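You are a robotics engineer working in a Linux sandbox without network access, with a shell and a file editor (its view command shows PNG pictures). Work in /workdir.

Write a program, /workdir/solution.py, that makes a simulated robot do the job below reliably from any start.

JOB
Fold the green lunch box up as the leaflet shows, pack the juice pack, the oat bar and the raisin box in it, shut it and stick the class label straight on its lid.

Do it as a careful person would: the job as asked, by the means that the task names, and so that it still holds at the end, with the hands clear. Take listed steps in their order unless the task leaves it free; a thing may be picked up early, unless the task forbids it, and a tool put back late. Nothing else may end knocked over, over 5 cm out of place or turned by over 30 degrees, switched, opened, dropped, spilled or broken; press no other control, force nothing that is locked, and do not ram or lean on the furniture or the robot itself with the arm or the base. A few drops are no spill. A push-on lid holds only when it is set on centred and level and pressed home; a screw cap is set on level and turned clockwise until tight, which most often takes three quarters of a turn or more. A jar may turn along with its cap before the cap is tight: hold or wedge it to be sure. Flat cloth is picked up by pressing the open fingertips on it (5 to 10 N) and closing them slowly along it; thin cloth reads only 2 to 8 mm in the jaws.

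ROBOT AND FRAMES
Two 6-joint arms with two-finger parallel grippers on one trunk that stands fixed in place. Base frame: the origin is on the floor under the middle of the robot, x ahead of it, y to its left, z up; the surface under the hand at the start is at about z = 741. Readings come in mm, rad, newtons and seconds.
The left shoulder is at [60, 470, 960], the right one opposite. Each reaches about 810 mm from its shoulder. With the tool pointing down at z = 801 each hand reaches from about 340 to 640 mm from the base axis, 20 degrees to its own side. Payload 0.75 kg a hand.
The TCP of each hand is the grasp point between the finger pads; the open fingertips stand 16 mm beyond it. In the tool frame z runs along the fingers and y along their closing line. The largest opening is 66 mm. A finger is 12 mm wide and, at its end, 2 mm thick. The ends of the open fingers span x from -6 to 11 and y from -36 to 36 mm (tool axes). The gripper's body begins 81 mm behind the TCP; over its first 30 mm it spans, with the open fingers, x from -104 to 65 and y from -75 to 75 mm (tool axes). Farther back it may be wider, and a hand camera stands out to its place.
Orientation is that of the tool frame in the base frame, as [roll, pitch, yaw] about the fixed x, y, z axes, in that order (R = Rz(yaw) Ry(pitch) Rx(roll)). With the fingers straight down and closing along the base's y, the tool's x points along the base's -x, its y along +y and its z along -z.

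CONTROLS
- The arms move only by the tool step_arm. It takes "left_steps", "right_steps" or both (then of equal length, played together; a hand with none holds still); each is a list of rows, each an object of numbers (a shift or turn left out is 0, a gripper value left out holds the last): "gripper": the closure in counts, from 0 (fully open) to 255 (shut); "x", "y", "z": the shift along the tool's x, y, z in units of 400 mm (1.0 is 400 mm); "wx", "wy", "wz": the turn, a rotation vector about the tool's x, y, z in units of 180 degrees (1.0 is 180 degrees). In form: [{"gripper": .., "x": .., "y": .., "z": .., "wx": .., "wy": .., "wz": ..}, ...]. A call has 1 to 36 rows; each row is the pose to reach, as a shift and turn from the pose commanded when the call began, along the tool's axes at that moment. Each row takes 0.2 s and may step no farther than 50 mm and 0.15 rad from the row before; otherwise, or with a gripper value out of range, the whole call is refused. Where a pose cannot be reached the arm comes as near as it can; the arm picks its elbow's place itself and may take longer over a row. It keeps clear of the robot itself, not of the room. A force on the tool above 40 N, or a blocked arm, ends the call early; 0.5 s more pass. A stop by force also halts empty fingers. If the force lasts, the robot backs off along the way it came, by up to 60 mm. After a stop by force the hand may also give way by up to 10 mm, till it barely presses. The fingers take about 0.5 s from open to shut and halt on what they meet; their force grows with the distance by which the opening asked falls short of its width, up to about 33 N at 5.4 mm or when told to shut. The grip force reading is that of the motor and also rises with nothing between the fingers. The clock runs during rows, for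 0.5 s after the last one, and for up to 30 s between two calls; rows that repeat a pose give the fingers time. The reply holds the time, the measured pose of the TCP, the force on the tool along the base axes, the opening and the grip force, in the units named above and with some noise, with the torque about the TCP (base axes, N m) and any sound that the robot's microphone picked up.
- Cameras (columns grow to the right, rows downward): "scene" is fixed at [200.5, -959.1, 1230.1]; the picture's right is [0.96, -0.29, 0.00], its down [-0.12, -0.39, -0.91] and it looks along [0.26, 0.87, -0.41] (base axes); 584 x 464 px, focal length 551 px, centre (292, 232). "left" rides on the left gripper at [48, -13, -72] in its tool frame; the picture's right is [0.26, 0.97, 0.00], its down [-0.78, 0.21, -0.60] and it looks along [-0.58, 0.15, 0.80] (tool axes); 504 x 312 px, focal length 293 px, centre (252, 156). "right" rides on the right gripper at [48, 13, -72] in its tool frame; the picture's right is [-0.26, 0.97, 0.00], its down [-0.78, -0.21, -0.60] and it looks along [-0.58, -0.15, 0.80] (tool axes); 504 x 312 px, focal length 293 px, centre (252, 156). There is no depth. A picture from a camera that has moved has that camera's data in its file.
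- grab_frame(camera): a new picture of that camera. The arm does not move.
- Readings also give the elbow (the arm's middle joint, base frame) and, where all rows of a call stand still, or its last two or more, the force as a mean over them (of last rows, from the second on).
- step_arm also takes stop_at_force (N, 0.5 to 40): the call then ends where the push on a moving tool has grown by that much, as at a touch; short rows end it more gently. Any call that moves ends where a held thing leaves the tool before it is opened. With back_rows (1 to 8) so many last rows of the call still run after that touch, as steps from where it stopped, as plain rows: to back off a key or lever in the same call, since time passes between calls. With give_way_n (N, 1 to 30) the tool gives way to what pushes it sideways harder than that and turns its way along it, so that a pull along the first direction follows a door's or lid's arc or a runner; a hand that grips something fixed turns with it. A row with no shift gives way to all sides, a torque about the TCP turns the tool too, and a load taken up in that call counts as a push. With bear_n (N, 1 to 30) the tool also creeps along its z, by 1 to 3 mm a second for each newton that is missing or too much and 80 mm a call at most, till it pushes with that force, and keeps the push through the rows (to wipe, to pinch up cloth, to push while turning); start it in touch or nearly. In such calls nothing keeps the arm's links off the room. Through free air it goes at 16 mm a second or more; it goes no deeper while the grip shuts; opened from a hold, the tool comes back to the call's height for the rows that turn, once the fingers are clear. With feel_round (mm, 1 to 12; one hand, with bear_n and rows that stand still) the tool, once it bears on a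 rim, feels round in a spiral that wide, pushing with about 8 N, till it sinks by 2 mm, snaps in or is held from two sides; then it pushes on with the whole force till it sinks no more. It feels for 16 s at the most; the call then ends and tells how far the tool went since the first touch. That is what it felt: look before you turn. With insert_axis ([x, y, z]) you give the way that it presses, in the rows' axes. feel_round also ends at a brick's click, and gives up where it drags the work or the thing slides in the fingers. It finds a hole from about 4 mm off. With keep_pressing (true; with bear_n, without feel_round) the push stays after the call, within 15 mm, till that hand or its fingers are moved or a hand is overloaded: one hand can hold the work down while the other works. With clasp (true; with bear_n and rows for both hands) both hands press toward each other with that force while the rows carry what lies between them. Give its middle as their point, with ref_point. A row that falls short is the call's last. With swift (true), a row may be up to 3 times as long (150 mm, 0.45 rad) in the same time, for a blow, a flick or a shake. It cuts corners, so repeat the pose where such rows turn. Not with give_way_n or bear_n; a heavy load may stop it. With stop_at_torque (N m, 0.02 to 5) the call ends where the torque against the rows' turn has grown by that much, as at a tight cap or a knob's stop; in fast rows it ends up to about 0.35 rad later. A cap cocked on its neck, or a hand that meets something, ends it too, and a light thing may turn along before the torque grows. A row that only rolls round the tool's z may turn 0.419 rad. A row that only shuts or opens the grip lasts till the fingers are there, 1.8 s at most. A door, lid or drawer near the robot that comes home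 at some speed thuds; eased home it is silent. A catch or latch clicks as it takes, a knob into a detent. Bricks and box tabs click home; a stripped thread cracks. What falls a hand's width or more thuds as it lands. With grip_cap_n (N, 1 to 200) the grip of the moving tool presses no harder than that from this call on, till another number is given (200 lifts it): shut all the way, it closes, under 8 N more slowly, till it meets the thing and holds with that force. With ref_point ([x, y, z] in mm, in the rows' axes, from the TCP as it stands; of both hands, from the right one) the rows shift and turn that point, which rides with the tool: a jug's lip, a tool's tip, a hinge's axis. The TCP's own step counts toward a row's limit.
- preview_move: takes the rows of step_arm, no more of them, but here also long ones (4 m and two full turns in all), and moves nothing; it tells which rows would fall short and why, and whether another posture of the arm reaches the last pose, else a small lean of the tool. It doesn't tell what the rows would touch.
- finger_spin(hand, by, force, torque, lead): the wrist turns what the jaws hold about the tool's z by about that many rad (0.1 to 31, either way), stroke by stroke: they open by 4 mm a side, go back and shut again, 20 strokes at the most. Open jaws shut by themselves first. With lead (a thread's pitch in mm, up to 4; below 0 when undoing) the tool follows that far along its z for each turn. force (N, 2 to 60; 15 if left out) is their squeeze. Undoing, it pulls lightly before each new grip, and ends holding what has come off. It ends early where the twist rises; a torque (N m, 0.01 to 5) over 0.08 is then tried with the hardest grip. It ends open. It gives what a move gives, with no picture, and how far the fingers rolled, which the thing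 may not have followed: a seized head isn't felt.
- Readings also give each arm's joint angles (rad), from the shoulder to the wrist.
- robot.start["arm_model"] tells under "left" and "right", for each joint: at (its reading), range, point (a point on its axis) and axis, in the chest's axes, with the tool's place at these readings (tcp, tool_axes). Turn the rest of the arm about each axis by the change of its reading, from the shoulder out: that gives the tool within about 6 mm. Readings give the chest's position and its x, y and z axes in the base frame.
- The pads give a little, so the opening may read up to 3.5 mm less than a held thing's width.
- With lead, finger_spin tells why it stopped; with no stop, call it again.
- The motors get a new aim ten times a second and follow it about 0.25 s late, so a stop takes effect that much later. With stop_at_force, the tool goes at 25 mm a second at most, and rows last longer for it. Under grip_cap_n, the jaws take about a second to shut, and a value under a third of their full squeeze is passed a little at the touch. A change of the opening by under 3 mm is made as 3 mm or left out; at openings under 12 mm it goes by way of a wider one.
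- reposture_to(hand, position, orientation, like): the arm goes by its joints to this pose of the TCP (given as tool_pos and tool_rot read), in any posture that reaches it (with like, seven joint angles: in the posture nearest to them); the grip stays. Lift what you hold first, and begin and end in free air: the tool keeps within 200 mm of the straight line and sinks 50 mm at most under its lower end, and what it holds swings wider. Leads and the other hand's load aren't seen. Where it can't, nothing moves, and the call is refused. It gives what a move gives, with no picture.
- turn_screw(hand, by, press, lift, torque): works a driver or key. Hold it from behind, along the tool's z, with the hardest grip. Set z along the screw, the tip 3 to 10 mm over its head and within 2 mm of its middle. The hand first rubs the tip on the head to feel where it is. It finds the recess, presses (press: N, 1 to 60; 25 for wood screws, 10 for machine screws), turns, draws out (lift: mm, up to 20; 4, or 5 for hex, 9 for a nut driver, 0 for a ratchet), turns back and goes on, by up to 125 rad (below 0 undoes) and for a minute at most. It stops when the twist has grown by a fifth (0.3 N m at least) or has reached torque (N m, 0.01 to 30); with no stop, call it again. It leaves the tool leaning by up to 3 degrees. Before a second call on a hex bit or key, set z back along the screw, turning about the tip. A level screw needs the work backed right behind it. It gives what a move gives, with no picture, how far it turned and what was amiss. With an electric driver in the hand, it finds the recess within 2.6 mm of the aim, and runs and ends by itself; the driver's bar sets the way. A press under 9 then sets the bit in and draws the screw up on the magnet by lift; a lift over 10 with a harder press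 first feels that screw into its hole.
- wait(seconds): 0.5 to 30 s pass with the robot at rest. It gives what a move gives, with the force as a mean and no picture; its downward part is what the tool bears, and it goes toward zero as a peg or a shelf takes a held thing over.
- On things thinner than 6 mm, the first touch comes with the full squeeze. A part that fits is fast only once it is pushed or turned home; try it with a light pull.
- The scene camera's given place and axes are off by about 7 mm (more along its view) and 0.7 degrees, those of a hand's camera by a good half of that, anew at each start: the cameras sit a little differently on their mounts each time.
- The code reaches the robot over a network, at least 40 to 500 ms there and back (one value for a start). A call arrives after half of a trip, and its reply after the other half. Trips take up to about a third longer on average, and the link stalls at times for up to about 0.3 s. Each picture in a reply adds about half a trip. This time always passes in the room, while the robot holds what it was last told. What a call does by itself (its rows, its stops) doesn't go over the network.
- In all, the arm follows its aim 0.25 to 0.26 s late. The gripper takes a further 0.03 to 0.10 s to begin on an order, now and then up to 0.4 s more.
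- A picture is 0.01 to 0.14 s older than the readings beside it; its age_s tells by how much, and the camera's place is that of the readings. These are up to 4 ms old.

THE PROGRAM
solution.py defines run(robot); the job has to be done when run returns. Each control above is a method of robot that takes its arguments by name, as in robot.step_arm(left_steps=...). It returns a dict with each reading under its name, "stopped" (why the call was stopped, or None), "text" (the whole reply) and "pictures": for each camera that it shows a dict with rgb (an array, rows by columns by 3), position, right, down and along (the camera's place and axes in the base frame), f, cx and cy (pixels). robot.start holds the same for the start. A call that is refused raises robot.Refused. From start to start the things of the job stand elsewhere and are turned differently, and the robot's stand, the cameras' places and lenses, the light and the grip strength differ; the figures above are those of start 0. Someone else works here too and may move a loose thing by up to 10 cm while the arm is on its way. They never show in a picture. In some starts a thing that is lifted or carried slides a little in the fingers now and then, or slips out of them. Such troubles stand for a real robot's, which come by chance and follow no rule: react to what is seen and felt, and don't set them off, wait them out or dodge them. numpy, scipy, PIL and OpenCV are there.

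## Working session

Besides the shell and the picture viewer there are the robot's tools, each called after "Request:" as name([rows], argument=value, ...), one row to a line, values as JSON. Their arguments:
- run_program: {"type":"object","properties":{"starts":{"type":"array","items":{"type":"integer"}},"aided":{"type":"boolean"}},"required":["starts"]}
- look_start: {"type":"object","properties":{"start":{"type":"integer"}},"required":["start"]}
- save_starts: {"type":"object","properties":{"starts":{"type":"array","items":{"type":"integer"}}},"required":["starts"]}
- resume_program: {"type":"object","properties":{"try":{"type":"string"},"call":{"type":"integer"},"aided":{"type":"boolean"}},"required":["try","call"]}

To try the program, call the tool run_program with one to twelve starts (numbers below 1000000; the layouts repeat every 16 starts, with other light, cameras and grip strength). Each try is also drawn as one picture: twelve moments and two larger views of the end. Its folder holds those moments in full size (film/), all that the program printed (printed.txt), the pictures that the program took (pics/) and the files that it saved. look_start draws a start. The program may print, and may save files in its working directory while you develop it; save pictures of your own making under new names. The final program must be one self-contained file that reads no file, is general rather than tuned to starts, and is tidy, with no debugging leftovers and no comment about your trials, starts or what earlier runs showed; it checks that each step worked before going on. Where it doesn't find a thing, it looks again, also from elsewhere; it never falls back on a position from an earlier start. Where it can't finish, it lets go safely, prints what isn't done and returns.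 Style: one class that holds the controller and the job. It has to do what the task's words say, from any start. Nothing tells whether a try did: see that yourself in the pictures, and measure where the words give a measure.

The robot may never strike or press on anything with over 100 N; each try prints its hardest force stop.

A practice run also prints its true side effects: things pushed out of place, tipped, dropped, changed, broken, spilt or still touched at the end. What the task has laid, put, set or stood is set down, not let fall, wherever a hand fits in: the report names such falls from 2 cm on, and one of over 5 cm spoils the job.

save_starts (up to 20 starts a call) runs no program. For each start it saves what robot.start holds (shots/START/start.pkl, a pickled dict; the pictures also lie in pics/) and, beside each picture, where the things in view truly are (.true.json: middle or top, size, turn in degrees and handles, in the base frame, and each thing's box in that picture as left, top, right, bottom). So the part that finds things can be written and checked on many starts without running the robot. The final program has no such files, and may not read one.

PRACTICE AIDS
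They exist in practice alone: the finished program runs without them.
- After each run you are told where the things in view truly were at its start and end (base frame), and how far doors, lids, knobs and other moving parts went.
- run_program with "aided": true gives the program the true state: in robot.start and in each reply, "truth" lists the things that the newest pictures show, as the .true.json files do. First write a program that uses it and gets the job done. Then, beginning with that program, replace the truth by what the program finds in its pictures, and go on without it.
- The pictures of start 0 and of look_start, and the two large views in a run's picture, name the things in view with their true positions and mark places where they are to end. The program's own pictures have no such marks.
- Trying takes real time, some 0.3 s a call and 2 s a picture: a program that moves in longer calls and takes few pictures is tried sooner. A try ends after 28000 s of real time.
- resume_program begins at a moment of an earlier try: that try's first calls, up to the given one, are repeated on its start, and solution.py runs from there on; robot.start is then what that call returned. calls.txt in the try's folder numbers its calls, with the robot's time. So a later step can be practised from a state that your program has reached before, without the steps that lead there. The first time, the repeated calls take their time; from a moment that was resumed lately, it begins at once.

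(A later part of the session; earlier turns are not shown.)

Request:
run_program(starts=[88,89,90,91,92,93,94,95,96,97])

```text
start 88: the program ran to its end; ended at 1562 s after 693 calls; force stops 0; side effects: none; picture: runs/158_start88/film.png
truly, at the start (base frame, mm): green lunch box middle [309.0, 389.0, 744.0], turned -36.0 degrees; juice pack middle [539.0, 123.0, 757.0], turned -56.0 degrees; green lunch box inside top [312.0, 392.0, 745.0], turned -36.0 degrees; oat bar middle [674.0, 371.0, 751.0], turned -138.0 degrees; raisin box middle [554.0, 323.0, 751.0], turned 130.0 degrees; class label middle [126.0, 695.0, 817.0], turned -65.0 degrees; green lunch box right front ear middle [357.0, 253.0, 744.0], turned to -0.0 degrees (shut 90.0, open 0.0); green lunch box back wall middle [358.0, 456.0, 744.0], turned to -0.0 degrees (shut 90.0, open 0.0); green lunch box right back ear middle [453.0, 385.0, 744.0], turned to 0.0 degrees (shut 90.0, open 0.0); green lunch box lid middle [407.0, 522.0, 744.0], turned to -0.0 degrees (shut 90.0, open 0.0); green lunch box right lid wing middle [494.0, 458.0, 744.0], turned to 0.0 degrees (shut 90.0, open 0.0); green lunch box right outer wall middle [412.0, 314.0, 744.0], turned to -0.0 degrees (shut 90.0, open 0.0); green lunch box right wall top middle [438.0, 294.0, 744.0], turned to 0.0 degrees (shut 90.0, open 0.0); green lunch box front wall middle [260.0, 322.0, 744.0], turned to 0.0 degrees (shut 90.0, open 0.0); green lunch box right inner wall middle [464.0, 276.0, 744.0], turned to 0.0 degrees (shut 90.0, open 0.0); green lunch box tuck flap middle [453.0, 584.0, 744.0], turned to -0.0 degrees (shut 90.0, open 0.0)
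truly, at the end (base frame, mm): class label middle [384.0, 345.0, 801.0], turned 167.0 degrees; green lunch box right wall top middle [302.0, 356.0, 802.0], turned to 84.6 degrees (shut 90.0, open 0.0); green lunch box right lid wing middle [309.0, 353.0, 778.0], turned to 89.0 degrees (shut 90.0, open 0.0); green lunch box right outer wall middle [298.0, 356.0, 773.0], turned to 89.5 degrees (shut 90.0, open 0.0); green lunch box right inner wall middle [305.0, 355.0, 774.0], turned to 94.7 degrees (shut 90.0, open 0.0); green lunch box lid middle [394.0, 333.0, 799.0], turned to 91.5 degrees (shut 90.0, open 0.0); green lunch box front wall middle [407.0, 386.0, 772.0], turned to 89.4 degrees (shut 90.0, open 0.0); green lunch box tuck flap middle [406.0, 383.0, 771.0], turned to 88.1 degrees (shut 90.0, open 0.0); green lunch box back wall middle [382.0, 281.0, 773.0], turned to 91.1 degrees (shut 90.0, open 0.0); green lunch box left wall top middle [487.0, 311.0, 802.0], turned to 83.4 degrees (shut 90.0, open 0.0); label feeder middle [165.0, 713.0, 780.0], turned -65.0 degrees; green lunch box left lid wing middle [479.0, 312.0, 778.0], turned to 89.0 degrees (shut 90.0, open 0.0); green lunch box left inner wall middle [483.0, 312.0, 774.0], turned to 95.9 degrees (shut 90.0, open 0.0); green lunch box left outer wall middle [490.0, 310.0, 773.0], turned to 89.6 degrees (shut 90.0, open 0.0); leaflet middle [598.0, 662.0, 875.0], turned -28.0 degrees
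truly, parts that move: green lunch box right front ear turns from 90 (shut) to 0 (open) degrees: -0 at the start, -43.5 to 143.8 on the way, 89.5 at the end; green lunch box back wall turns from 90 (shut) to 0 (open) degrees: -0 at the start, -0.1 to 139.5 on the way, 91.1 at the end; green lunch box right back ear turns from 90 (shut) to 0 (open) degrees: 0 at the start, -4.8 to 110.6 on the way, 89.5 at the end; green lunch box lid turns from 90 (shut) to 0 (open) degrees: -0 at the start, -1.5 to 91.5 on the way, 91.5 at the end; green lunch box right lid wing turns from 90 (shut) to 0 (open) degrees: 0 at the start, 0 to 139.6 on the way, 89 at the end; green lunch box right outer wall turns from 90 (shut) to 0 (open) degrees: -0 at the start, -0 to 90.8 on the way, 89.5 at the end; green lunch box right wall top turns from 90 (shut) to 0 (open) degrees: 0 at the start, 0 to 94.2 on the way, 84.6 at the end; green lunch box front wall turns from 90 (shut) to 0 (open) degrees: 0 at the start, 0 to 152.1 on the way, 89.4 at the end
The label lies on the lid, 1 degrees from straight.

start 89: the program ran to its end; ended at 1736 s after 752 calls; force stops 0; side effects: none; picture: runs/158_start89/film.png
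truly, at the start (base frame, mm): green lunch box middle [340.0, 28.0, 744.0], turned -110.0 degrees; juice pack middle [376.0, -384.0, 757.0], turned 44.0 degrees; green lunch box inside top [344.0, 27.0, 745.0], turned -110.0 degrees; oat bar middle [415.0, -233.0, 751.0], turned 161.0 degrees; raisin box middle [605.0, -336.0, 751.0], turned -137.0 degrees; class label middle [421.0, 343.0, 817.0], turned -42.0 degrees; green lunch box front wall middle [262.0, 56.0, 744.0], turned to 0.0 degrees (shut 90.0, open 0.0); green lunch box left outer wall middle [383.0, 148.0, 744.0], turned to -0.0 degrees (shut 90.0, open 0.0); green lunch box left front ear middle [303.0, 167.0, 744.0], turned to -0.0 degrees (shut 90.0, open 0.0); green lunch box back wall middle [418.0, 0.0, 744.0], turned to -0.0 degrees (shut 90.0, open 0.0); green lunch box left wall top middle [394.0, 178.0, 744.0], turned to 0.0 degrees (shut 90.0, open 0.0); green lunch box left back ear middle [457.0, 112.0, 744.0], turned to 0.0 degrees (shut 90.0, open 0.0); green lunch box left inner wall middle [405.0, 208.0, 744.0], turned to 0.0 degrees (shut 90.0, open 0.0); green lunch box right outer wall middle [296.0, -92.0, 744.0], turned to -0.0 degrees (shut 90.0, open 0.0); green lunch box right front ear middle [223.0, -56.0, 744.0], turned to -0.0 degrees (shut 90.0, open 0.0); green lunch box lid middle [494.0, -28.0, 744.0], turned to -0.0 degrees (shut 90.0, open 0.0)
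truly, at the end (base frame, mm): class label middle [409.0, 29.0, 801.0], turned -152.0 degrees; label feeder middle [450.0, 375.0, 780.0], turned -42.0 degrees
truly, parts that move: green lunch box front wall turns from 90 (shut) to 0 (open) degrees: 0 at the start, 0 to 144.8 on the way, 89.2 at the end; green lunch box left outer wall turns from 90 (shut) to 0 (open) degrees: -0 at the start, -0 to 91.1 on the way, 89.5 at the end; green lunch box left front ear turns from 90 (shut) to 0 (open) degrees: -0 at the start, -21.2 to 141.8 on the way, 89.5 at the end; green lunch box back wall turns from 90 (shut) to 0 (open) degrees: -0 at the start, -0 to 139.1 on the way, 91.2 at the end; green lunch box left wall top turns from 90 (shut) to 0 (open) degrees: 0 at the start, -0.1 to 97.8 on the way, 84.1 at the end; green lunch box left back ear turns from 90 (shut) to 0 (open) degrees: 0 at the start, -1.2 to 130.5 on the way, 89.5 at the end; green lunch box left inner wall turns from 90 (shut) to 0 (open) degrees: 0 at the start, -0.1 to 106.6 on the way, 95.2 at the end; green lunch box right outer wall turns from 90 (shut) to 0 (open) degrees: -0 at the start, -0 to 92.3 on the way, 89.6 at the end
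The label lies on the lid, 1 degrees from straight.

start 90: the program ran to its end; ended at 1536 s after 657 calls; force stops 0; side effects: none; picture: runs/158_start90/film.png
truly, at the start (base frame, mm): green lunch box middle [195.0, 639.0, 745.0], turned -23.0 degrees; juice pack middle [663.0, 507.0, 758.0], turned -70.0 degrees; green lunch box inside top [197.0, 642.0, 746.0], turned -23.0 degrees; oat bar middle [500.0, 650.0, 752.0], turned 118.0 degrees; raisin box middle [487.0, 450.0, 752.0], turned 134.0 degrees; class label middle [19.0, 917.0, 819.0], turned -7.0 degrees; green lunch box right front ear middle [272.0, 517.0, 745.0], turned to -0.0 degrees (shut 90.0, open 0.0); green lunch box right inner wall middle [371.0, 563.0, 745.0], turned to 0.0 degrees (shut 90.0, open 0.0); green lunch box right wall top middle [342.0, 576.0, 745.0], turned to 0.0 degrees (shut 90.0, open 0.0); green lunch box right outer wall middle [312.0, 588.0, 745.0], turned to -0.0 degrees (shut 90.0, open 0.0); green lunch box front wall middle [163.0, 563.0, 745.0], turned to 0.0 degrees (shut 90.0, open 0.0); green lunch box right back ear middle [337.0, 667.0, 745.0], turned to 0.0 degrees (shut 90.0, open 0.0)
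truly, at the end (base frame, mm): class label middle [292.0, 625.0, 802.0], turned 93.0 degrees; green lunch box left wall top middle [292.0, 521.0, 804.0], turned to 78.6 degrees (shut 90.0, open 0.0); green lunch box left lid wing middle [291.0, 529.0, 779.0], turned to 89.0 degrees (shut 90.0, open 0.0); green lunch box left inner wall middle [291.0, 525.0, 776.0], turned to 100.5 degrees (shut 90.0, open 0.0); green lunch box left outer wall middle [292.0, 518.0, 774.0], turned to 89.6 degrees (shut 90.0, open 0.0); green lunch box lid middle [289.0, 616.0, 800.0], turned to 91.5 degrees (shut 90.0, open 0.0); green lunch box back wall middle [236.0, 615.0, 774.0], turned to 91.1 degrees (shut 90.0, open 0.0); green lunch box tuck flap middle [341.0, 617.0, 773.0], turned to 88.1 degrees (shut 90.0, open 0.0); green lunch box front wall middle [344.0, 617.0, 774.0], turned to 89.3 degrees (shut 90.0, open 0.0); green lunch box right wall top middle [287.0, 711.0, 803.0], turned to 82.9 degrees (shut 90.0, open 0.0); green lunch box right lid wing middle [287.0, 704.0, 779.0], turned to 89.0 degrees (shut 90.0, open 0.0); green lunch box right inner wall middle [287.0, 708.0, 775.0], turned to 96.3 degrees (shut 90.0, open 0.0); green lunch box right outer wall middle [287.0, 715.0, 774.0], turned to 89.6 degrees (shut 90.0, open 0.0)
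truly, parts that move: green lunch box right front ear turns from 90 (shut) to 0 (open) degrees: -0 at the start, -16.3 to 143.5 on the way, 89.5 at the end; green lunch box right inner wall turns from 90 (shut) to 0 (open) degrees: 0 at the start, 0 to 100 on the way, 96.3 at the end; green lunch box right wall top turns from 90 (shut) to 0 (open) degrees: 0 at the start, 0 to 98.2 on the way, 82.9 at the end; green lunch box right outer wall turns from 90 (shut) to 0 (open) degrees: -0 at the start, -0.1 to 91.5 on the way, 89.6 at the end; green lunch box front wall turns from 90 (shut) to 0 (open) degrees: 0 at the start, -1.8 to 142.9 on the way, 89.3 at the end; green lunch box right back ear turns from 90 (shut) to 0 (open) degrees: 0 at the start, -6.1 to 128.7 on the way, 89.5 at the end; green lunch box back wall turns from 90 (shut) to 0 (open) degrees: -0 at the start, -0.1 to 140.3 on the way, 91.1 at the end; green lunch box left front ear turns from 90 (shut) to 0 (open) degrees: -0 at the start, -13.6 to 137.4 on the way, 89.5 at the end
The label lies on the lid, 3 degrees from straight.

start 91: the program ran to its end; ended at 1744 s after 769 calls; force stops 0; side effects: none; picture: runs/158_start91/film.png
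truly, at the start (base frame, mm): green lunch box middle [477.0, -22.0, 742.0], turned -81.0 degrees; juice pack middle [528.0, -298.0, 755.0], turned -70.0 degrees; green lunch box inside top [480.0, -21.0, 743.0], turned -81.0 degrees; oat bar middle [662.0, -232.0, 749.0], turned -161.0 degrees; raisin box middle [648.0, -392.0, 749.0], turned 58.0 degrees; class label middle [621.0, 303.0, 816.0], turned -50.0 degrees; green lunch box right front ear middle [414.0, -152.0, 742.0], turned to -0.0 degrees (shut 90.0, open 0.0); green lunch box right inner wall middle [506.0, -211.0, 742.0], turned to 0.0 degrees (shut 90.0, open 0.0); green lunch box right wall top middle [501.0, -180.0, 742.0], turned to 0.0 degrees (shut 90.0, open 0.0); green lunch box right outer wall middle [496.0, -148.0, 742.0], turned to -0.0 degrees (shut 90.0, open 0.0); green lunch box front wall middle [395.0, -35.0, 742.0], turned to 0.0 degrees (shut 90.0, open 0.0); green lunch box right back ear middle [576.0, -126.0, 742.0], turned to 0.0 degrees (shut 90.0, open 0.0); green lunch box left front ear middle [377.0, 83.0, 742.0], turned to -0.0 degrees (shut 90.0, open 0.0); green lunch box left outer wall middle [457.0, 104.0, 742.0], turned to -0.0 degrees (shut 90.0, open 0.0); green lunch box left wall top middle [452.0, 136.0, 742.0], turned to 0.0 degrees (shut 90.0, open 0.0); green lunch box back wall middle [559.0, -9.0, 742.0], turned to -0.0 degrees (shut 90.0, open 0.0)
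truly, at the end (base frame, mm): class label middle [473.0, -64.0, 799.0], turned -80.0 degrees
truly, parts that move: green lunch box right front ear turns from 90 (shut) to 0 (open) degrees: -0 at the start, -6.9 to 141.7 on the way, 89.5 at the end; green lunch box right inner wall turns from 90 (shut) to 0 (open) degrees: 0 at the start, 0 to 106.2 on the way, 96.2 at the end; green lunch box right wall top turns from 90 (shut) to 0 (open) degrees: 0 at the start, 0 to 97.8 on the way, 83.1 at the end; green lunch box right outer wall turns from 90 (shut) to 0 (open) degrees: -0 at the start, -0 to 92.1 on the way, 89.6 at the end; green lunch box front wall turns from 90 (shut) to 0 (open) degrees: 0 at the start, 0 to 149.5 on the way, 89.3 at the end; green lunch box right back ear turns from 90 (shut) to 0 (open) degrees: 0 at the start, -5.2 to 130.7 on the way, 89.5 at the end; green lunch box left front ear turns from 90 (shut) to 0 (open) degrees: -0 at the start, -32.3 to 141.9 on the way, 89.5 at the end; green lunch box left outer wall turns from 90 (shut) to 0 (open) degrees: -0 at the start, -0 to 90.5 on the way, 89.6 at the end
Setback in folding the box: the hand cannot get there to lock the left wall
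The label lies on the lid, 1 degrees from straight.

start 92: the program ran to its end; ended at 1430 s after 651 calls; force stops 0; side effects: none; picture: runs/158_start92/film.png
truly, at the start (base frame, mm): green lunch box middle [413.0, 209.0, 735.0], turned -55.0 degrees; juice pack middle [436.0, -248.0, 748.0], turned -49.0 degrees; green lunch box inside top [416.0, 211.0, 736.0], turned -55.0 degrees; oat bar middle [576.0, -107.0, 742.0], turned 146.0 degrees; raisin box middle [448.0, -85.0, 742.0], turned 93.0 degrees; class label middle [436.0, 546.0, 809.0], turned -91.0 degrees; green lunch box right front ear middle [415.0, 65.0, 735.0], turned to -0.0 degrees (shut 90.0, open 0.0); green lunch box left back ear middle [410.0, 353.0, 735.0], turned to 0.0 degrees (shut 90.0, open 0.0); green lunch box back wall middle [480.0, 257.0, 735.0], turned to -0.0 degrees (shut 90.0, open 0.0); green lunch box left lid wing middle [485.0, 393.0, 735.0], turned to 0.0 degrees (shut 90.0, open 0.0); green lunch box left outer wall middle [339.0, 313.0, 735.0], turned to -0.0 degrees (shut 90.0, open 0.0); green lunch box lid middle [547.0, 304.0, 735.0], turned to -0.0 degrees (shut 90.0, open 0.0); green lunch box left wall top middle [320.0, 339.0, 735.0], turned to 0.0 degrees (shut 90.0, open 0.0); green lunch box right inner wall middle [524.0, 53.0, 735.0], turned to 0.0 degrees (shut 90.0, open 0.0); green lunch box right wall top middle [505.0, 79.0, 735.0], turned to 0.0 degrees (shut 90.0, open 0.0); green lunch box right outer wall middle [486.0, 105.0, 735.0], turned to -0.0 degrees (shut 90.0, open 0.0)
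truly, at the end (base frame, mm): class label middle [375.0, 170.0, 792.0], turned -89.0 degrees; green lunch box left wall top middle [375.0, 275.0, 793.0], turned to 83.8 degrees (shut 90.0, open 0.0); label feeder middle [478.0, 545.0, 771.0], turned -91.0 degrees; green lunch box left outer wall middle [375.0, 279.0, 764.0], turned to 89.5 degrees (shut 90.0, open 0.0); green lunch box left lid wing middle [376.0, 267.0, 769.0], turned to 89.0 degrees (shut 90.0, open 0.0); green lunch box left inner wall middle [375.0, 271.0, 765.0], turned to 95.5 degrees (shut 90.0, open 0.0); green lunch box lid middle [378.0, 180.0, 790.0], turned to 91.5 degrees (shut 90.0, open 0.0); green lunch box front wall middle [323.0, 179.0, 764.0], turned to 89.4 degrees (shut 90.0, open 0.0); green lunch box tuck flap middle [326.0, 179.0, 763.0], turned to 88.1 degrees (shut 90.0, open 0.0)
truly, parts that move: green lunch box right front ear turns from 90 (shut) to 0 (open) degrees: -0 at the start, -20.1 to 141.6 on the way, 89.5 at the end; green lunch box left back ear turns from 90 (shut) to 0 (open) degrees: 0 at the start, -5.7 to 130.6 on the way, 89.5 at the end; green lunch box back wall turns from 90 (shut) to 0 (open) degrees: -0 at the start, -0.1 to 140.4 on the way, 91.1 at the end; green lunch box left lid wing turns from 90 (shut) to 0 (open) degrees: 0 at the start, -18.6 to 141.2 on the way, 89 at the end; green lunch box left outer wall turns from 90 (shut) to 0 (open) degrees: -0 at the start, -0 to 91.6 on the way, 89.5 at the end; green lunch box lid turns from 90 (shut) to 0 (open) degrees: -0 at the start, -1.5 to 91.5 on the way, 91.5 at the end; green lunch box left wall top turns from 90 (shut) to 0 (open) degrees: 0 at the start, 0 to 86.3 on the way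, 83.8 at the end; green lunch box right inner wall turns from 90 (shut) to 0 (open) degrees: 0 at the start, 0 to 98.6 on the way, 94.2 at the end
The label lies on the lid, 0 degrees from straight.

start 93: the program ran to its end; ended at 2042 s after 758 calls; force stops 0; side effects: none; picture: runs/158_start93/film.png
truly, at the start (base frame, mm): green lunch box middle [467.0, -110.0, 750.0], turned 72.0 degrees; juice pack middle [402.0, -459.0, 764.0], turned -95.0 degrees; green lunch box inside top [463.0, -109.0, 752.0], turned 72.0 degrees; oat bar middle [545.0, -427.0, 757.0], turned 31.0 degrees; raisin box middle [312.0, -292.0, 758.0], turned 53.0 degrees; class label middle [544.0, 301.0, 824.0], turned -64.0 degrees; green lunch box right lid wing middle [343.0, 43.0, 750.0], turned to 0.0 degrees (shut 90.0, open 0.0); green lunch box right back ear middle [425.0, 28.0, 750.0], turned to 0.0 degrees (shut 90.0, open 0.0); green lunch box lid middle [310.0, -60.0, 750.0], turned to -0.0 degrees (shut 90.0, open 0.0); green lunch box back wall middle [388.0, -85.0, 750.0], turned to -0.0 degrees (shut 90.0, open 0.0); green lunch box left inner wall middle [409.0, -293.0, 750.0], turned to 0.0 degrees (shut 90.0, open 0.0); green lunch box tuck flap middle [236.0, -37.0, 750.0], turned to -0.0 degrees (shut 90.0, open 0.0); green lunch box left wall top middle [419.0, -262.0, 750.0], turned to 0.0 degrees (shut 90.0, open 0.0); green lunch box right outer wall middle [506.0, 11.0, 750.0], turned to -0.0 degrees (shut 90.0, open 0.0); green lunch box left outer wall middle [429.0, -232.0, 750.0], turned to -0.0 degrees (shut 90.0, open 0.0); green lunch box right wall top middle [516.0, 42.0, 750.0], turned to 0.0 degrees (shut 90.0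, open 0.0)
truly, at the end (base frame, mm): class label middle [474.0, -21.0, 808.0], turned -164.0 degrees; label feeder middle [583.0, 319.0, 786.0], turned -64.0 degrees
truly, parts that move: green lunch box right lid wing turns from 90 (shut) to 0 (open) degrees: 0 at the start, -24.5 to 142.2 on the way, 89 at the end; green lunch box right back ear turns from 90 (shut) to 0 (open) degrees: 0 at the start, -7.8 to 128.5 on the way, 89.5 at the end; green lunch box lid turns from 90 (shut) to 0 (open) degrees: -0 at the start, -1.2 to 91.5 on the way, 91.5 at the end; green lunch box back wall turns from 90 (shut) to 0 (open) degrees: -0 at the start, -0.2 to 140 on the way, 91.1 at the end; green lunch box left inner wall turns from 90 (shut) to 0 (open) degrees: 0 at the start, 0 to 117.1 on the way, 100.2 at the end; green lunch box tuck flap turns from 90 (shut) to 0 (open) degrees: -0 at the start, -4.2 to 115.3 on the way, 88.1 at the end; green lunch box left wall top turns from 90 (shut) to 0 (open) degrees: 0 at the start, 0 to 80.5 on the way, 79 at the end; green lunch box right outer wall turns from 90 (shut) to 0 (open) degrees: -0 at the start, -0 to 91.5 on the way, 89.6 at the end
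The label lies on the lid, 0 degrees from straight.

start 94: the program ran to its end; ended at 1500 s after 692 calls; force stops 0; side effects: none; picture: runs/158_start94/film.png
truly, at the start (base frame, mm): green lunch box middle [398.0, -5.0, 740.0], turned -124.0 degrees; juice pack middle [394.0, -435.0, 754.0], turned -129.0 degrees; green lunch box inside top [401.0, -7.0, 742.0], turned -124.0 degrees; oat bar middle [329.0, -311.0, 747.0], turned -66.0 degrees; raisin box middle [515.0, -309.0, 748.0], turned -7.0 degrees; class label middle [666.0, 338.0, 814.0], turned -118.0 degrees; green lunch box front wall middle [330.0, 41.0, 740.0], turned to 0.0 degrees (shut 90.0, open 0.0); green lunch box right front ear middle [264.0, -58.0, 740.0], turned to -0.0 degrees (shut 90.0, open 0.0); green lunch box left front ear middle [397.0, 139.0, 740.0], turned to -0.0 degrees (shut 90.0, open 0.0); green lunch box right outer wall middle [327.0, -111.0, 740.0], turned to -0.0 degrees (shut 90.0, open 0.0); green lunch box back wall middle [467.0, -52.0, 740.0], turned to -0.0 degrees (shut 90.0, open 0.0); green lunch box left outer wall middle [469.0, 101.0, 740.0], turned to -0.0 degrees (shut 90.0, open 0.0); green lunch box right wall top middle [309.0, -138.0, 740.0], turned to 0.0 degrees (shut 90.0, open 0.0); green lunch box left wall top middle [488.0, 127.0, 740.0], turned to 0.0 degrees (shut 90.0, open 0.0); green lunch box right back ear middle [399.0, -149.0, 740.0], turned to 0.0 degrees (shut 90.0, open 0.0); green lunch box left back ear middle [532.0, 48.0, 740.0], turned to 0.0 degrees (shut 90.0, open 0.0)
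truly, at the end (base frame, mm): green lunch box middle [389.0, -375.0, 740.0], turned 17.0 degrees; juice pack middle [437.0, -355.0, 757.0], turned -163.0 degrees; green lunch box inside top [388.0, -371.0, 742.0], turned 17.0 degrees; oat bar middle [384.0, -376.0, 750.0], turned 17.0 degrees; raisin box middle [329.0, -379.0, 751.0], turned 10.0 degrees; class label middle [666.0, 338.0, 814.0], turned -118.0 degrees; green lunch box left wall top middle [298.0, -403.0, 799.0], turned to 81.6 degrees (shut 90.0, open 0.0); green lunch box left front ear middle [308.0, -432.0, 768.0], turned to 89.5 degrees (shut 90.0, open 0.0); green lunch box left outer wall middle [295.0, -404.0, 769.0], turned to 89.6 degrees (shut 90.0, open 0.0); green lunch box lid middle [389.0, -374.0, 797.0], turned to 90.4 degrees (shut 90.0, open 0.0); green lunch box front wall middle [405.0, -427.0, 769.0], turned to 89.1 degrees (shut 90.0, open 0.0); green lunch box back wall middle [373.0, -324.0, 769.0], turned to 91.3 degrees (shut 90.0, open 0.0); green lunch box right wall top middle [480.0, -346.0, 799.0], turned to 82.9 degrees (shut 90.0, open 0.0); green lunch box right lid wing middle [472.0, -348.0, 775.0], turned to 88.9 degrees (shut 90.0, open 0.0); green lunch box right inner wall middle [476.0, -347.0, 771.0], turned to 96.3 degrees (shut 90.0, open 0.0); green lunch box right front ear middle [489.0, -375.0, 768.0], turned to 89.5 degrees (shut 90.0, open 0.0)
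truly, parts that move: green lunch box front wall turns from 90 (shut) to 0 (open) degrees: 0 at the start, -0.9 to 143.3 on the way, 89.1 at the end; green lunch box right front ear turns from 90 (shut) to 0 (open) degrees: -0 at the start, -14.6 to 140.5 on the way, 89.5 at the end; green lunch box left front ear turns from 90 (shut) to 0 (open) degrees: -0 at the start, -17.6 to 142.2 on the way, 89.5 at the end; green lunch box right outer wall turns from 90 (shut) to 0 (open) degrees: -0 at the start, -0 to 92.4 on the way, 89.6 at the end; green lunch box back wall turns from 90 (shut) to 0 (open) degrees: -0 at the start, -0.1 to 139.3 on the way, 91.3 at the end; green lunch box left outer wall turns from 90 (shut) to 0 (open) degrees: -0 at the start, -2.2 to 92.5 on the way, 89.6 at the end; green lunch box right wall top turns from 90 (shut) to 0 (open) degrees: 0 at the start, -0.1 to 98.2 on the way, 82.9 at the end; green lunch box left wall top turns from 90 (shut) to 0 (open) degrees: 0 at the start, 0 to 83.6 on the way, 81.6 at the end
Setback in folding the box: stopped in row 5 (right hand): the held thing left the tool; the commanded pose is now the measured one
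Setback in shutting the lid: the lid has sunk too far for the flap to be tucked in
Setback in shutting the lid: the lid has sunk too far for the flap to be tucked in
Setback in shutting the lid: the lid has sunk too far for the flap to be tucked in
Setback in shutting the lid: the lid has sunk too far for the flap to be tucked in
Setback in shutting the lid: the lid has sunk too far for the flap to be tucked in
Setback in shutting the lid: the lid has sunk too far for the flap to be tucked in
Setback in shutting the lid: the lid has sunk too far for the flap to be tucked in
Setback in shutting the lid: the lid has sunk too far for the flap to be tucked in
Setback in shutting the lid: the lid has sunk too far for the flap to be tucked in
Setback in shutting the lid: the lid has sunk too far for the flap to be tucked in
Setback in shutting the lid: the lid has sunk too far for the flap to be tucked in
Setback in shutting the lid: the lid has sunk too far for the flap to be tucked in
Setback in shutting the lid: the lid has sunk too far for the flap to be tucked in
Setback in shutting the lid: the lid has sunk too far for the flap to be tucked in
Setback in shutting the lid: the lid has sunk too far for the flap to be tucked in
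Not done: shutting the lid
Not done: sticking the label on
Not done: pressing the label down

start 95: the program ran to its end; ended at 1820 s after 811 calls; force stops 0; side effects: none; picture: runs/158_start95/film.png
truly, at the start (base frame, mm): green lunch box middle [494.0, 127.0, 732.0], turned 27.0 degrees; juice pack middle [631.0, -200.0, 746.0], turned -176.0 degrees; green lunch box inside top [492.0, 130.0, 734.0], turned 27.0 degrees; oat bar middle [519.0, -164.0, 739.0], turned 36.0 degrees; raisin box middle [420.0, -191.0, 740.0], turned 137.0 degrees; class label middle [418.0, 470.0, 806.0], turned -73.0 degrees; green lunch box lid middle [420.0, 274.0, 732.0], turned to -0.0 degrees (shut 90.0, open 0.0); green lunch box tuck flap middle [385.0, 343.0, 732.0], turned to -0.0 degrees (shut 90.0, open 0.0); green lunch box left lid wing middle [323.0, 225.0, 732.0], turned to 0.0 degrees (shut 90.0, open 0.0); green lunch box back wall middle [457.0, 201.0, 732.0], turned to -0.0 degrees (shut 90.0, open 0.0); green lunch box left back ear middle [351.0, 146.0, 732.0], turned to 0.0 degrees (shut 90.0, open 0.0); green lunch box right lid wing middle [517.0, 323.0, 732.0], turned to 0.0 degrees (shut 90.0, open 0.0); green lunch box right back ear middle [563.0, 253.0, 732.0], turned to 0.0 degrees (shut 90.0, open 0.0); green lunch box left outer wall middle [380.0, 69.0, 732.0], turned to -0.0 degrees (shut 90.0, open 0.0); label feeder middle [459.0, 483.0, 768.0], turned -73.0 degrees; green lunch box left wall top middle [351.0, 55.0, 732.0], turned to 0.0 degrees (shut 90.0, open 0.0)
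truly, at the end (base frame, mm): class label middle [445.0, 38.0, 790.0], turned -94.0 degrees; label feeder middle [459.0, 483.0, 768.0], turned -73.0 degrees; green lunch box left wall top middle [453.0, 142.0, 791.0], turned to 79.1 degrees (shut 90.0, open 0.0)
truly, parts that move: green lunch box lid turns from 90 (shut) to 0 (open) degrees: -0 at the start, -3.7 to 91.5 on the way, 91.5 at the end; green lunch box tuck flap turns from 90 (shut) to 0 (open) degrees: -0 at the start, -16.1 to 120.7 on the way, 88.1 at the end; green lunch box left lid wing turns from 90 (shut) to 0 (open) degrees: 0 at the start, 0 to 142.6 on the way, 89 at the end; green lunch box back wall turns from 90 (shut) to 0 (open) degrees: -0 at the start, -0.1 to 139.8 on the way, 91.1 at the end; green lunch box left back ear turns from 90 (shut) to 0 (open) degrees: 0 at the start, -7.7 to 109.1 on the way, 89.5 at the end; green lunch box right lid wing turns from 90 (shut) to 0 (open) degrees: 0 at the start, -16.3 to 138.2 on the way, 89 at the end; green lunch box right back ear turns from 90 (shut) to 0 (open) degrees: 0 at the start, -6.2 to 112.6 on the way, 89.5 at the end; green lunch box left outer wall turns from 90 (shut) to 0 (open) degrees: -0 at the start, -1.5 to 91.3 on the way, 89.6 at the end
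The label lies on the lid, 0 degrees from straight.

start 96: the program ran to its end; ended at 1596 s after 711 calls; force stops 0; side effects: none; picture: runs/158_start96/film.png
truly, at the start (base frame, mm): green lunch box middle [346.0, -134.0, 744.0], turned -60.0 degrees; juice pack middle [426.0, -389.0, 758.0], turned 12.0 degrees; green lunch box inside top [350.0, -132.0, 746.0], turned -60.0 degrees; oat bar middle [534.0, -466.0, 751.0], turned 138.0 degrees; raisin box middle [294.0, -412.0, 752.0], turned 49.0 degrees; class label middle [629.0, 252.0, 818.0], turned -122.0 degrees; green lunch box right inner wall middle [442.0, -300.0, 744.0], turned to 0.0 degrees (shut 90.0, open 0.0); green lunch box right front ear middle [335.0, -278.0, 744.0], turned to -0.0 degrees (shut 90.0, open 0.0); green lunch box right wall top middle [426.0, -273.0, 744.0], turned to 0.0 degrees (shut 90.0, open 0.0); green lunch box left wall top middle [266.0, 4.0, 744.0], turned to 0.0 degrees (shut 90.0, open 0.0); green lunch box left outer wall middle [282.0, -24.0, 744.0], turned to -0.0 degrees (shut 90.0, open 0.0); green lunch box left inner wall middle [250.0, 32.0, 744.0], turned to 0.0 degrees (shut 90.0, open 0.0); green lunch box right outer wall middle [410.0, -245.0, 744.0], turned to -0.0 degrees (shut 90.0, open 0.0); green lunch box left back ear middle [358.0, 9.0, 744.0], turned to 0.0 degrees (shut 90.0, open 0.0); green lunch box left front ear middle [216.0, -72.0, 744.0], turned to -0.0 degrees (shut 90.0, open 0.0); green lunch box left lid wing middle [435.0, 42.0, 744.0], turned to 0.0 degrees (shut 90.0, open 0.0)
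truly, at the end (base frame, mm): class label middle [412.0, -9.0, 802.0], turned -154.0 degrees
truly, parts that move: green lunch box right inner wall turns from 90 (shut) to 0 (open) degrees: 0 at the start, 0 to 110.5 on the way, 96.2 at the end; green lunch box right front ear turns from 90 (shut) to 0 (open) degrees: -0 at the start, -15 to 138.4 on the way, 89.5 at the end; green lunch box right wall top turns from 90 (shut) to 0 (open) degrees: 0 at the start, 0 to 85.4 on the way, 83 at the end; green lunch box left wall top turns from 90 (shut) to 0 (open) degrees: 0 at the start, 0 to 95.1 on the way, 84.8 at the end; green lunch box left outer wall turns from 90 (shut) to 0 (open) degrees: -0 at the start, -0 to 91.1 on the way, 89.5 at the end; green lunch box left inner wall turns from 90 (shut) to 0 (open) degrees: 0 at the start, -0.2 to 99.2 on the way, 94.5 at the end; green lunch box right outer wall turns from 90 (shut) to 0 (open) degrees: -0 at the start, -4.2 to 92.1 on the way, 89.6 at the end; green lunch box left back ear turns from 90 (shut) to 0 (open) degrees: 0 at the start, -1.7 to 129.1 on the way, 89.5 at the end
The label lies on the lid, 0 degrees from straight.

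start 97: the program ran to its end; ended at 3301 s after 1516 calls; force stops 0; side effects: lunch juice on the floor; lunch raisins on the floor; lunch raisins was dropped, not set down; lunch juice was dropped, not set down; picture: runs/158_start97/film.png
truly, at the start (base frame, mm): green lunch box middle [406.0, 114.0, 749.0], turned 100.0 degrees; juice pack middle [401.0, -222.0, 762.0], turned -45.0 degrees; green lunch box inside top [402.0, 113.0, 750.0], turned 100.0 degrees; oat bar middle [571.0, -124.0, 756.0], turned -66.0 degrees; raisin box middle [315.0, -150.0, 756.0], turned -80.0 degrees; class label middle [277.0, 546.0, 822.0], turned -69.0 degrees; green lunch box left back ear middle [345.0, -17.0, 749.0], turned to 0.0 degrees (shut 90.0, open 0.0); green lunch box left inner wall middle [438.0, -75.0, 749.0], turned to 0.0 degrees (shut 90.0, open 0.0); green lunch box left wall top middle [433.0, -44.0, 749.0], turned to 0.0 degrees (shut 90.0, open 0.0); green lunch box left lid wing middle [261.0, -20.0, 749.0], turned to 0.0 degrees (shut 90.0, open 0.0); green lunch box left outer wall middle [427.0, -12.0, 749.0], turned to -0.0 degrees (shut 90.0, open 0.0); green lunch box back wall middle [324.0, 100.0, 749.0], turned to -0.0 degrees (shut 90.0, open 0.0); green lunch box right back ear middle [306.0, 217.0, 749.0], turned to 0.0 degrees (shut 90.0, open 0.0); green lunch box right lid wing middle [225.0, 193.0, 749.0], turned to 0.0 degrees (shut 90.0, open 0.0); green lunch box right outer wall middle [385.0, 240.0, 749.0], turned to -0.0 degrees (shut 90.0, open 0.0); green lunch box lid middle [244.0, 86.0, 749.0], turned to -0.0 degrees (shut 90.0, open 0.0)
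truly, at the end (base frame, mm): green lunch box middle [307.0, 253.0, 749.0], turned 90.0 degrees; green lunch box inside top [303.0, 253.0, 750.0], turned 90.0 degrees; oat bar middle [574.0, -448.0, 756.0], turned -42.0 degrees; class label middle [277.0, 546.0, 822.0], turned -69.0 degrees; green lunch box right lid wing middle [251.0, 361.0, 860.0], turned to 0.3 degrees (shut 90.0, open 0.0); green lunch box tuck flap middle [250.0, 252.0, 937.0], turned to -0.0 degrees (shut 90.0, open 0.0); green lunch box right wall top middle [307.0, 348.0, 807.0], turned to 82.5 degrees (shut 90.0, open 0.0); label feeder middle [317.0, 561.0, 785.0], turned -69.0 degrees; green lunch box lid middle [252.0, 252.0, 859.0], turned to -0.3 degrees (shut 90.0, open 0.0); green lunch box right outer wall middle [307.0, 351.0, 778.0], turned to 89.6 degrees (shut 90.0, open 0.0); green lunch box right inner wall middle [307.0, 344.0, 779.0], turned to 96.8 degrees (shut 90.0, open 0.0); green lunch box back wall middle [253.0, 252.0, 778.0], turned to 89.1 degrees (shut 90.0, open 0.0); green lunch box front wall middle [362.0, 253.0, 777.0], turned to 89.2 degrees (shut 90.0, open 0.0); green lunch box left lid wing middle [252.0, 144.0, 860.0], turned to -0.8 degrees (shut 90.0, open 0.0); green lunch box left wall top middle [308.0, 157.0, 807.0], turned to 83.8 degrees (shut 90.0, open 0.0); leaflet middle [609.0, 384.0, 880.0], turned -56.0 degrees
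truly, parts that move: green lunch box left back ear turns from 90 (shut) to 0 (open) degrees: 0 at the start, -5.7 to 130.6 on the way, 89.5 at the end; green lunch box left inner wall turns from 90 (shut) to 0 (open) degrees: 0 at the start, 0 to 98.7 on the way, 95.5 at the end; green lunch box left wall top turns from 90 (shut) to 0 (open) degrees: 0 at the start, 0 to 97.7 on the way, 83.8 at the end; green lunch box left lid wing turns from 90 (shut) to 0 (open) degrees: 0 at the start, -12.2 to 1.4 on the way, -0.8 at the end; green lunch box left outer wall turns from 90 (shut) to 0 (open) degrees: -0 at the start, -0 to 90.9 on the way, 89.5 at the end; green lunch box back wall turns from 90 (shut) to 0 (open) degrees: -0 at the start, -0 to 140.3 on the way, 89.1 at the end; green lunch box right back ear turns from 90 (shut) to 0 (open) degrees: 0 at the start, -1.2 to 129.4 on the way, 89.5 at the end; green lunch box right lid wing turns from 90 (shut) to 0 (open) degrees: 0 at the start, 0 to 0.3 on the way, 0.3 at the end
Setback in packing the juice pack: the juice pack is not to be seen
Setback in packing the juice pack: the juice pack is not to be seen
Setback in packing the juice pack: the juice pack is not to be seen
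Setback in packing the juice pack: the juice pack is not to be seen
Setback in packing the juice pack: the juice pack is not to be seen
Setback in packing the juice pack: the juice pack is not to be seen
Setback in packing the juice pack: the juice pack is not to be seen
Setback in packing the juice pack: the juice pack is not to be seen
Setback in packing the juice pack: the juice pack is not to be seen
Setback in packing the juice pack: the juice pack is not to be seen
Setback in packing the juice pack: the juice pack is not to be seen
Setback in packing the juice pack: the juice pack is not to be seen
Setback in packing the juice pack: the juice pack is not to be seen
Setback in packing the juice pack: the juice pack is not to be seen
Setback in packing the juice pack: the juice pack is not to be seen
Setback in packing the juice pack: the juice pack is not to be seen
Not done: packing the juice pack
Not done: packing the raisin box
Not done: packing the oat bar
Not done: shutting the lid
Not done: sticking the label on
Not done: pressing the label down
```

View /workdir/runs/158_start97/film.png

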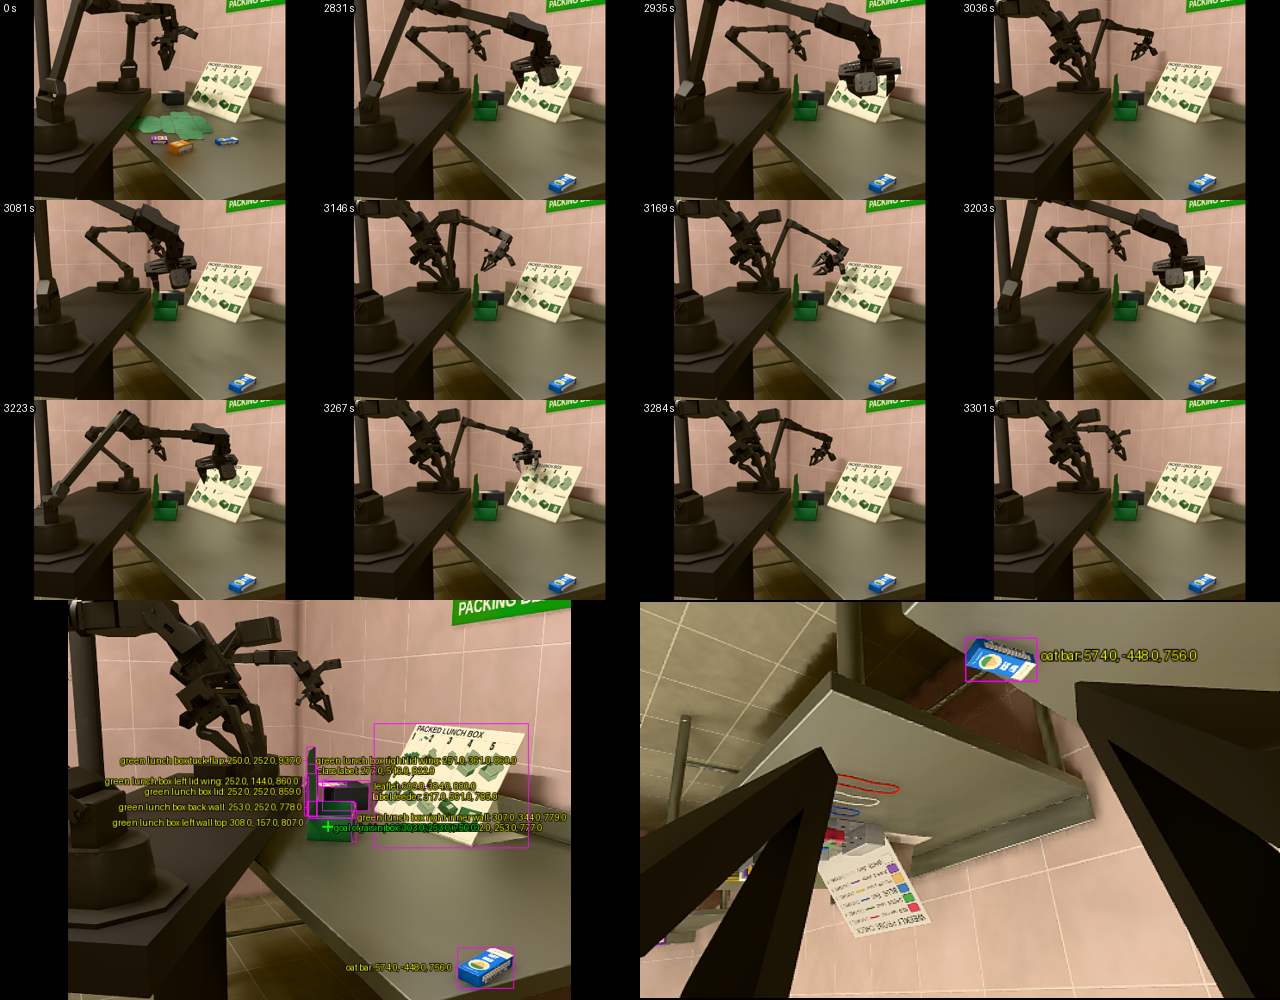

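```bash
cd /workdir; ls runs/158_start97/pics | wc -l; ls runs/158_start97/pics | grep scene | head -40 | tr '\n' ' '; echo; ls runs/158_start94/pics | wc -l; grep -n wait runs/158_start94/calls.txt | tail -3; cd dev; python3 ed.py expect review track widen_table
```

```text
1612
000_scene.json 000_scene.png 003_scene.json 003_scene.png 007_scene.json 007_scene.png 008_scene.json 008_scene.png 055_scene.json 055_scene.png 058_scene.json 058_scene.png 061_scene.json 061_scene.png 064_scene.json 064_scene.png 069_scene.json 069_scene.png 073_scene.json 073_scene.png 088_scene.json 088_scene.png 090_scene.json 090_scene.png 1002_scene.json 1002_scene.png 1005_scene.json 1005_scene.png 1008_scene.json 1008_scene.png 1011_scene.json 1011_scene.png 1015_scene.json 1015_scene.png 1018_scene.json 1018_scene.png 1021_scene.json 1021_scene.png 1024_scene.json 1024_scene.png 
508
568:568 1289.9 s wait
582:582 1324.2 s wait
628:628 1390.1 s wait
    def expect(self, angles, beyond=40, slide=12):
        """Looks how near some creases have come to the angles that a stroke should have left them at, unless they are locked."""
        angles = {name: angle for name, angle in angles.items() if name not in self.locked_creases()}
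        self.state = self.bent(angles)
        self.review({name: angle + beyond for name, angle in angles.items()}, slide)

    def review(self, doubts=None, slide=6.0):
        """Looks what a stroke has done to the box, from more sides if the first look shows too little."""
        self.loosen(slide, 3.0)
        views = [self.snap(self.hand)]
        for attempt, side in enumerate((None, 60, -60, 20, -100, 100)):
            if attempt == 3:
                self.park(self.hand)
                self.find_box([self.snap('scene')])
            if attempt:
                middle = self.cloud(self.box_bodies()).mean(0)
                views.append(self.look(middle, apply(turn(Z, self.state[YAW] + side), vec(0, -0.7, 1)), 300))
            some = [self.snap('scene')] + views[-2:]
            if (attempt > 1 or sum(self.agreement(view, self.state, self.panels)[0]
                                   for view in some) > 100) and self.observe(some, doubts):
                shares = {None: 0.6 if attempt else 0.8, **dict.fromkeys(doubts or (), 0.5)}
                if attempt > 1 or all(self.explains(some, self.state, share, name) for name, share in shares.items()):
                    self.follow_leaflet(some[0])
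                    return
        raise Setback('the box cannot be made out')

    def track(self, angles, slide):
        """Looks how far the box has slid, along its own axes, while the hand brought some creases to about these angles."""
        before, self.state = self.state, self.bent(angles)
        self.loosen(slide)
        self.doubt(angles)
        self.observe([self.snap('scene'), self.snap(self.hand)], scales=(8, 5, 2.5, 1))
        return apply(inv(self.footing(before)), self.state[:3])

    def widen_table(self, points):
        self.on_table += list(points)
        self.table = ConvexHull(np.array(self.on_table)[:, :2]).equations - (0, 0, 25)
```

```bash
cd /workdir; ls runs/158_start97/pics | grep png | sort -n | awk -F_ '$1>70 && $1<260' | sed 's/.png//' | tr '\n' ' '; echo; sed -n 70,230p runs/158_start97/calls.txt | awk '{printf "%s:%s%s ",$1,int($2),($4=="grab_frame"?"g":$4=="step_arm"?"":$4)}'; echo; ls runs/158_start94/pics | grep png | sort -n | awk -F_ '$1>590 && $1<660' | sed 's/.png//' | tr '\n' ' '
```

```text
073_scene 074_left 087_left 088_scene 090_scene 091_left 101_left 102_scene 104_left 105_scene 107_scene 108_left 118_left 119_scene 123_scene 124_left 137_left 138_scene 140_left 141_scene 143_scene 144_left 155_left 156_scene 158_left 159_scene 200_scene 203_right 205_right 214_scene 216_right 218_right 227_scene 229_right 231_right 242_scene 243_left 251_left 252_scene 254_scene 255_left 
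70:164 71:164g 72:165g 73:169 74:170g 75:170g 76:173 77:174 78:175 79:177 80:178 81:179 82:181 83:182 84:183g 85:183g 86:186 87:186g 88:187g 89:194 90:194g 91:194g 92:197 93:200 94:204 95:205 96:214wait 97:217 98:219 99:219g 100:220g 101:230 102:232 103:233g 104:233g 105:236 106:238 107:242 108:243 109:245 110:246 111:247 112:256wait 113:259 114:261 115:262g 116:262g 117:264 118:265g 119:265g 120:274 121:274g 122:275g 123:278 124:279 125:280 126:282 127:284 128:287 129:288 130:290 131:292 132:292g 133:293g 134:296 135:297g 136:297g 137:305 138:309 139:310 140:312 141:314 142:315 143:318 144:320 145:322 146:323 147:325 148:326 149:328 150:331 151:333 152:335 153:336 154:338 155:339 156:341 157:344 158:346 159:348 160:349 161:351 162:352 163:354 164:359 165:361 166:363 167:364 168:366 169:373 170:375 171:376 172:377 173:378g 174:383 175:384reposture_to 176:384g 177:392 178:392g 179:395 180:400 181:402 182:405 183:407 184:411 185:413 186:413g 187:421 188:422g 189:430 190:430g 191:433 192:439 193:441 194:444 195:446 196:450 197:452 198:452g 199:459 200:459g 201:464 202:465g 203:468 204:473 205:475 206:481 207:483 208:486 209:488 210:497 211:501 212:502g 213:502g 214:505 215:508 216:516 217:518 218:520wait 219:522 220:524 221:524g 222:524g 223:529 224:530g 225:531g 226:533 227:536 228:544 229:545 230:546 
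592_right 593_scene 596_scene 597_right 604_right 605_scene 607_right 608_scene 610_scene 611_right 618_right 619_scene 621_right 622_scene 624_scene 625_right 631_scene 632_right 635_scene 636_right 638_scene 639_right 641_scene 642_right 645_scene 646_right 649_scene 650_right 653_scene 654_right 
```

```bash
cd /workdir; python3 - <<'E'
import cv2,numpy as np
def sheet(d,names,cols,out,k=.8):
    ims=[]
    for n in names:
        im=cv2.resize(cv2.imread(f'runs/{d}/pics/{n}.png'),None,fx=k,fy=k,interpolation=cv2.INTER_AREA); cv2.putText(im,n,(2,12),0,.45,(0,255,255),1); ims.append(im)
    h=max(i.shape[0] for i in ims);w=max(i.shape[1] for i in ims)
    W=np.zeros((h*((len(ims)+cols-1)//cols),w*cols,3),np.uint8)
    for k,i in enumerate(ims): W[h*(k//cols):][:i.shape[0],w*(k%cols):][:,:i.shape[1]]=i
    cv2.imwrite(out,W)
sheet('158_start97',['200_scene','214_scene','227_scene'],3,'/tmp/a.png')
sheet('158_start94',['624_scene','625_right','631_scene','632_right','635_scene','636_right','638_scene','639_right','641_scene'],3,'/tmp/b.png',.7)
E
ls runs/158_start94/pics | grep png | sort -n | awk -F_ '$1>=660' | sed 's/.png//' | tr '\n' ' '; echo; sed -n 590,660p runs/158_start94/calls.txt | awk '{printf "%s:%s%s ",$1,int($2),($4=="grab_frame"?"g":$4=="step_arm"?"":$4)}'
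```

```text
663_right 664_scene 667_right 668_scene 670_right 671_scene 675_right 676_scene 680_right 681_scene 684_right 685_scene 688_right 689_scene 691_right 692_scene 694_right 695_scene 697_right 698_scene 700_right 701_scene 703_right 704_scene 707_right 708_scene 710_right 711_scene 713_right 714_scene 716_right 717_scene 719_right 720_scene 722_right 723_scene 
590:1348 591:1348g 592:1349g 593:1351 594:1353 595:1354 596:1356 597:1357 598:1357g 599:1357g 600:1359 601:1360 602:1360g 603:1360g 604:1362 605:1362g 606:1362g 607:1364 608:1364g 609:1364g 610:1366 611:1367 612:1368g 613:1368g 614:1369 615:1370 616:1370g 617:1370g 618:1372 619:1373 620:1373g 621:1373g 622:1374 623:1376 624:1378 625:1379 626:1380 627:1381 628:1390wait 629:1392 630:1392g 631:1392g 632:1398 633:1398reposture_to 634:1398g 635:1399g 636:1419 637:1419g 638:1419g 639:1439 640:1442 641:1444 642:1444g 643:1445g 644:1447 645:1450 646:1452 647:1452g 648:1452g 649:1455 650:1457 651:1457g 652:1458g 653:1460 654:1461 655:1461g 656:1461g 657:1464 658:1464g 659:1464g 660:1467 
```

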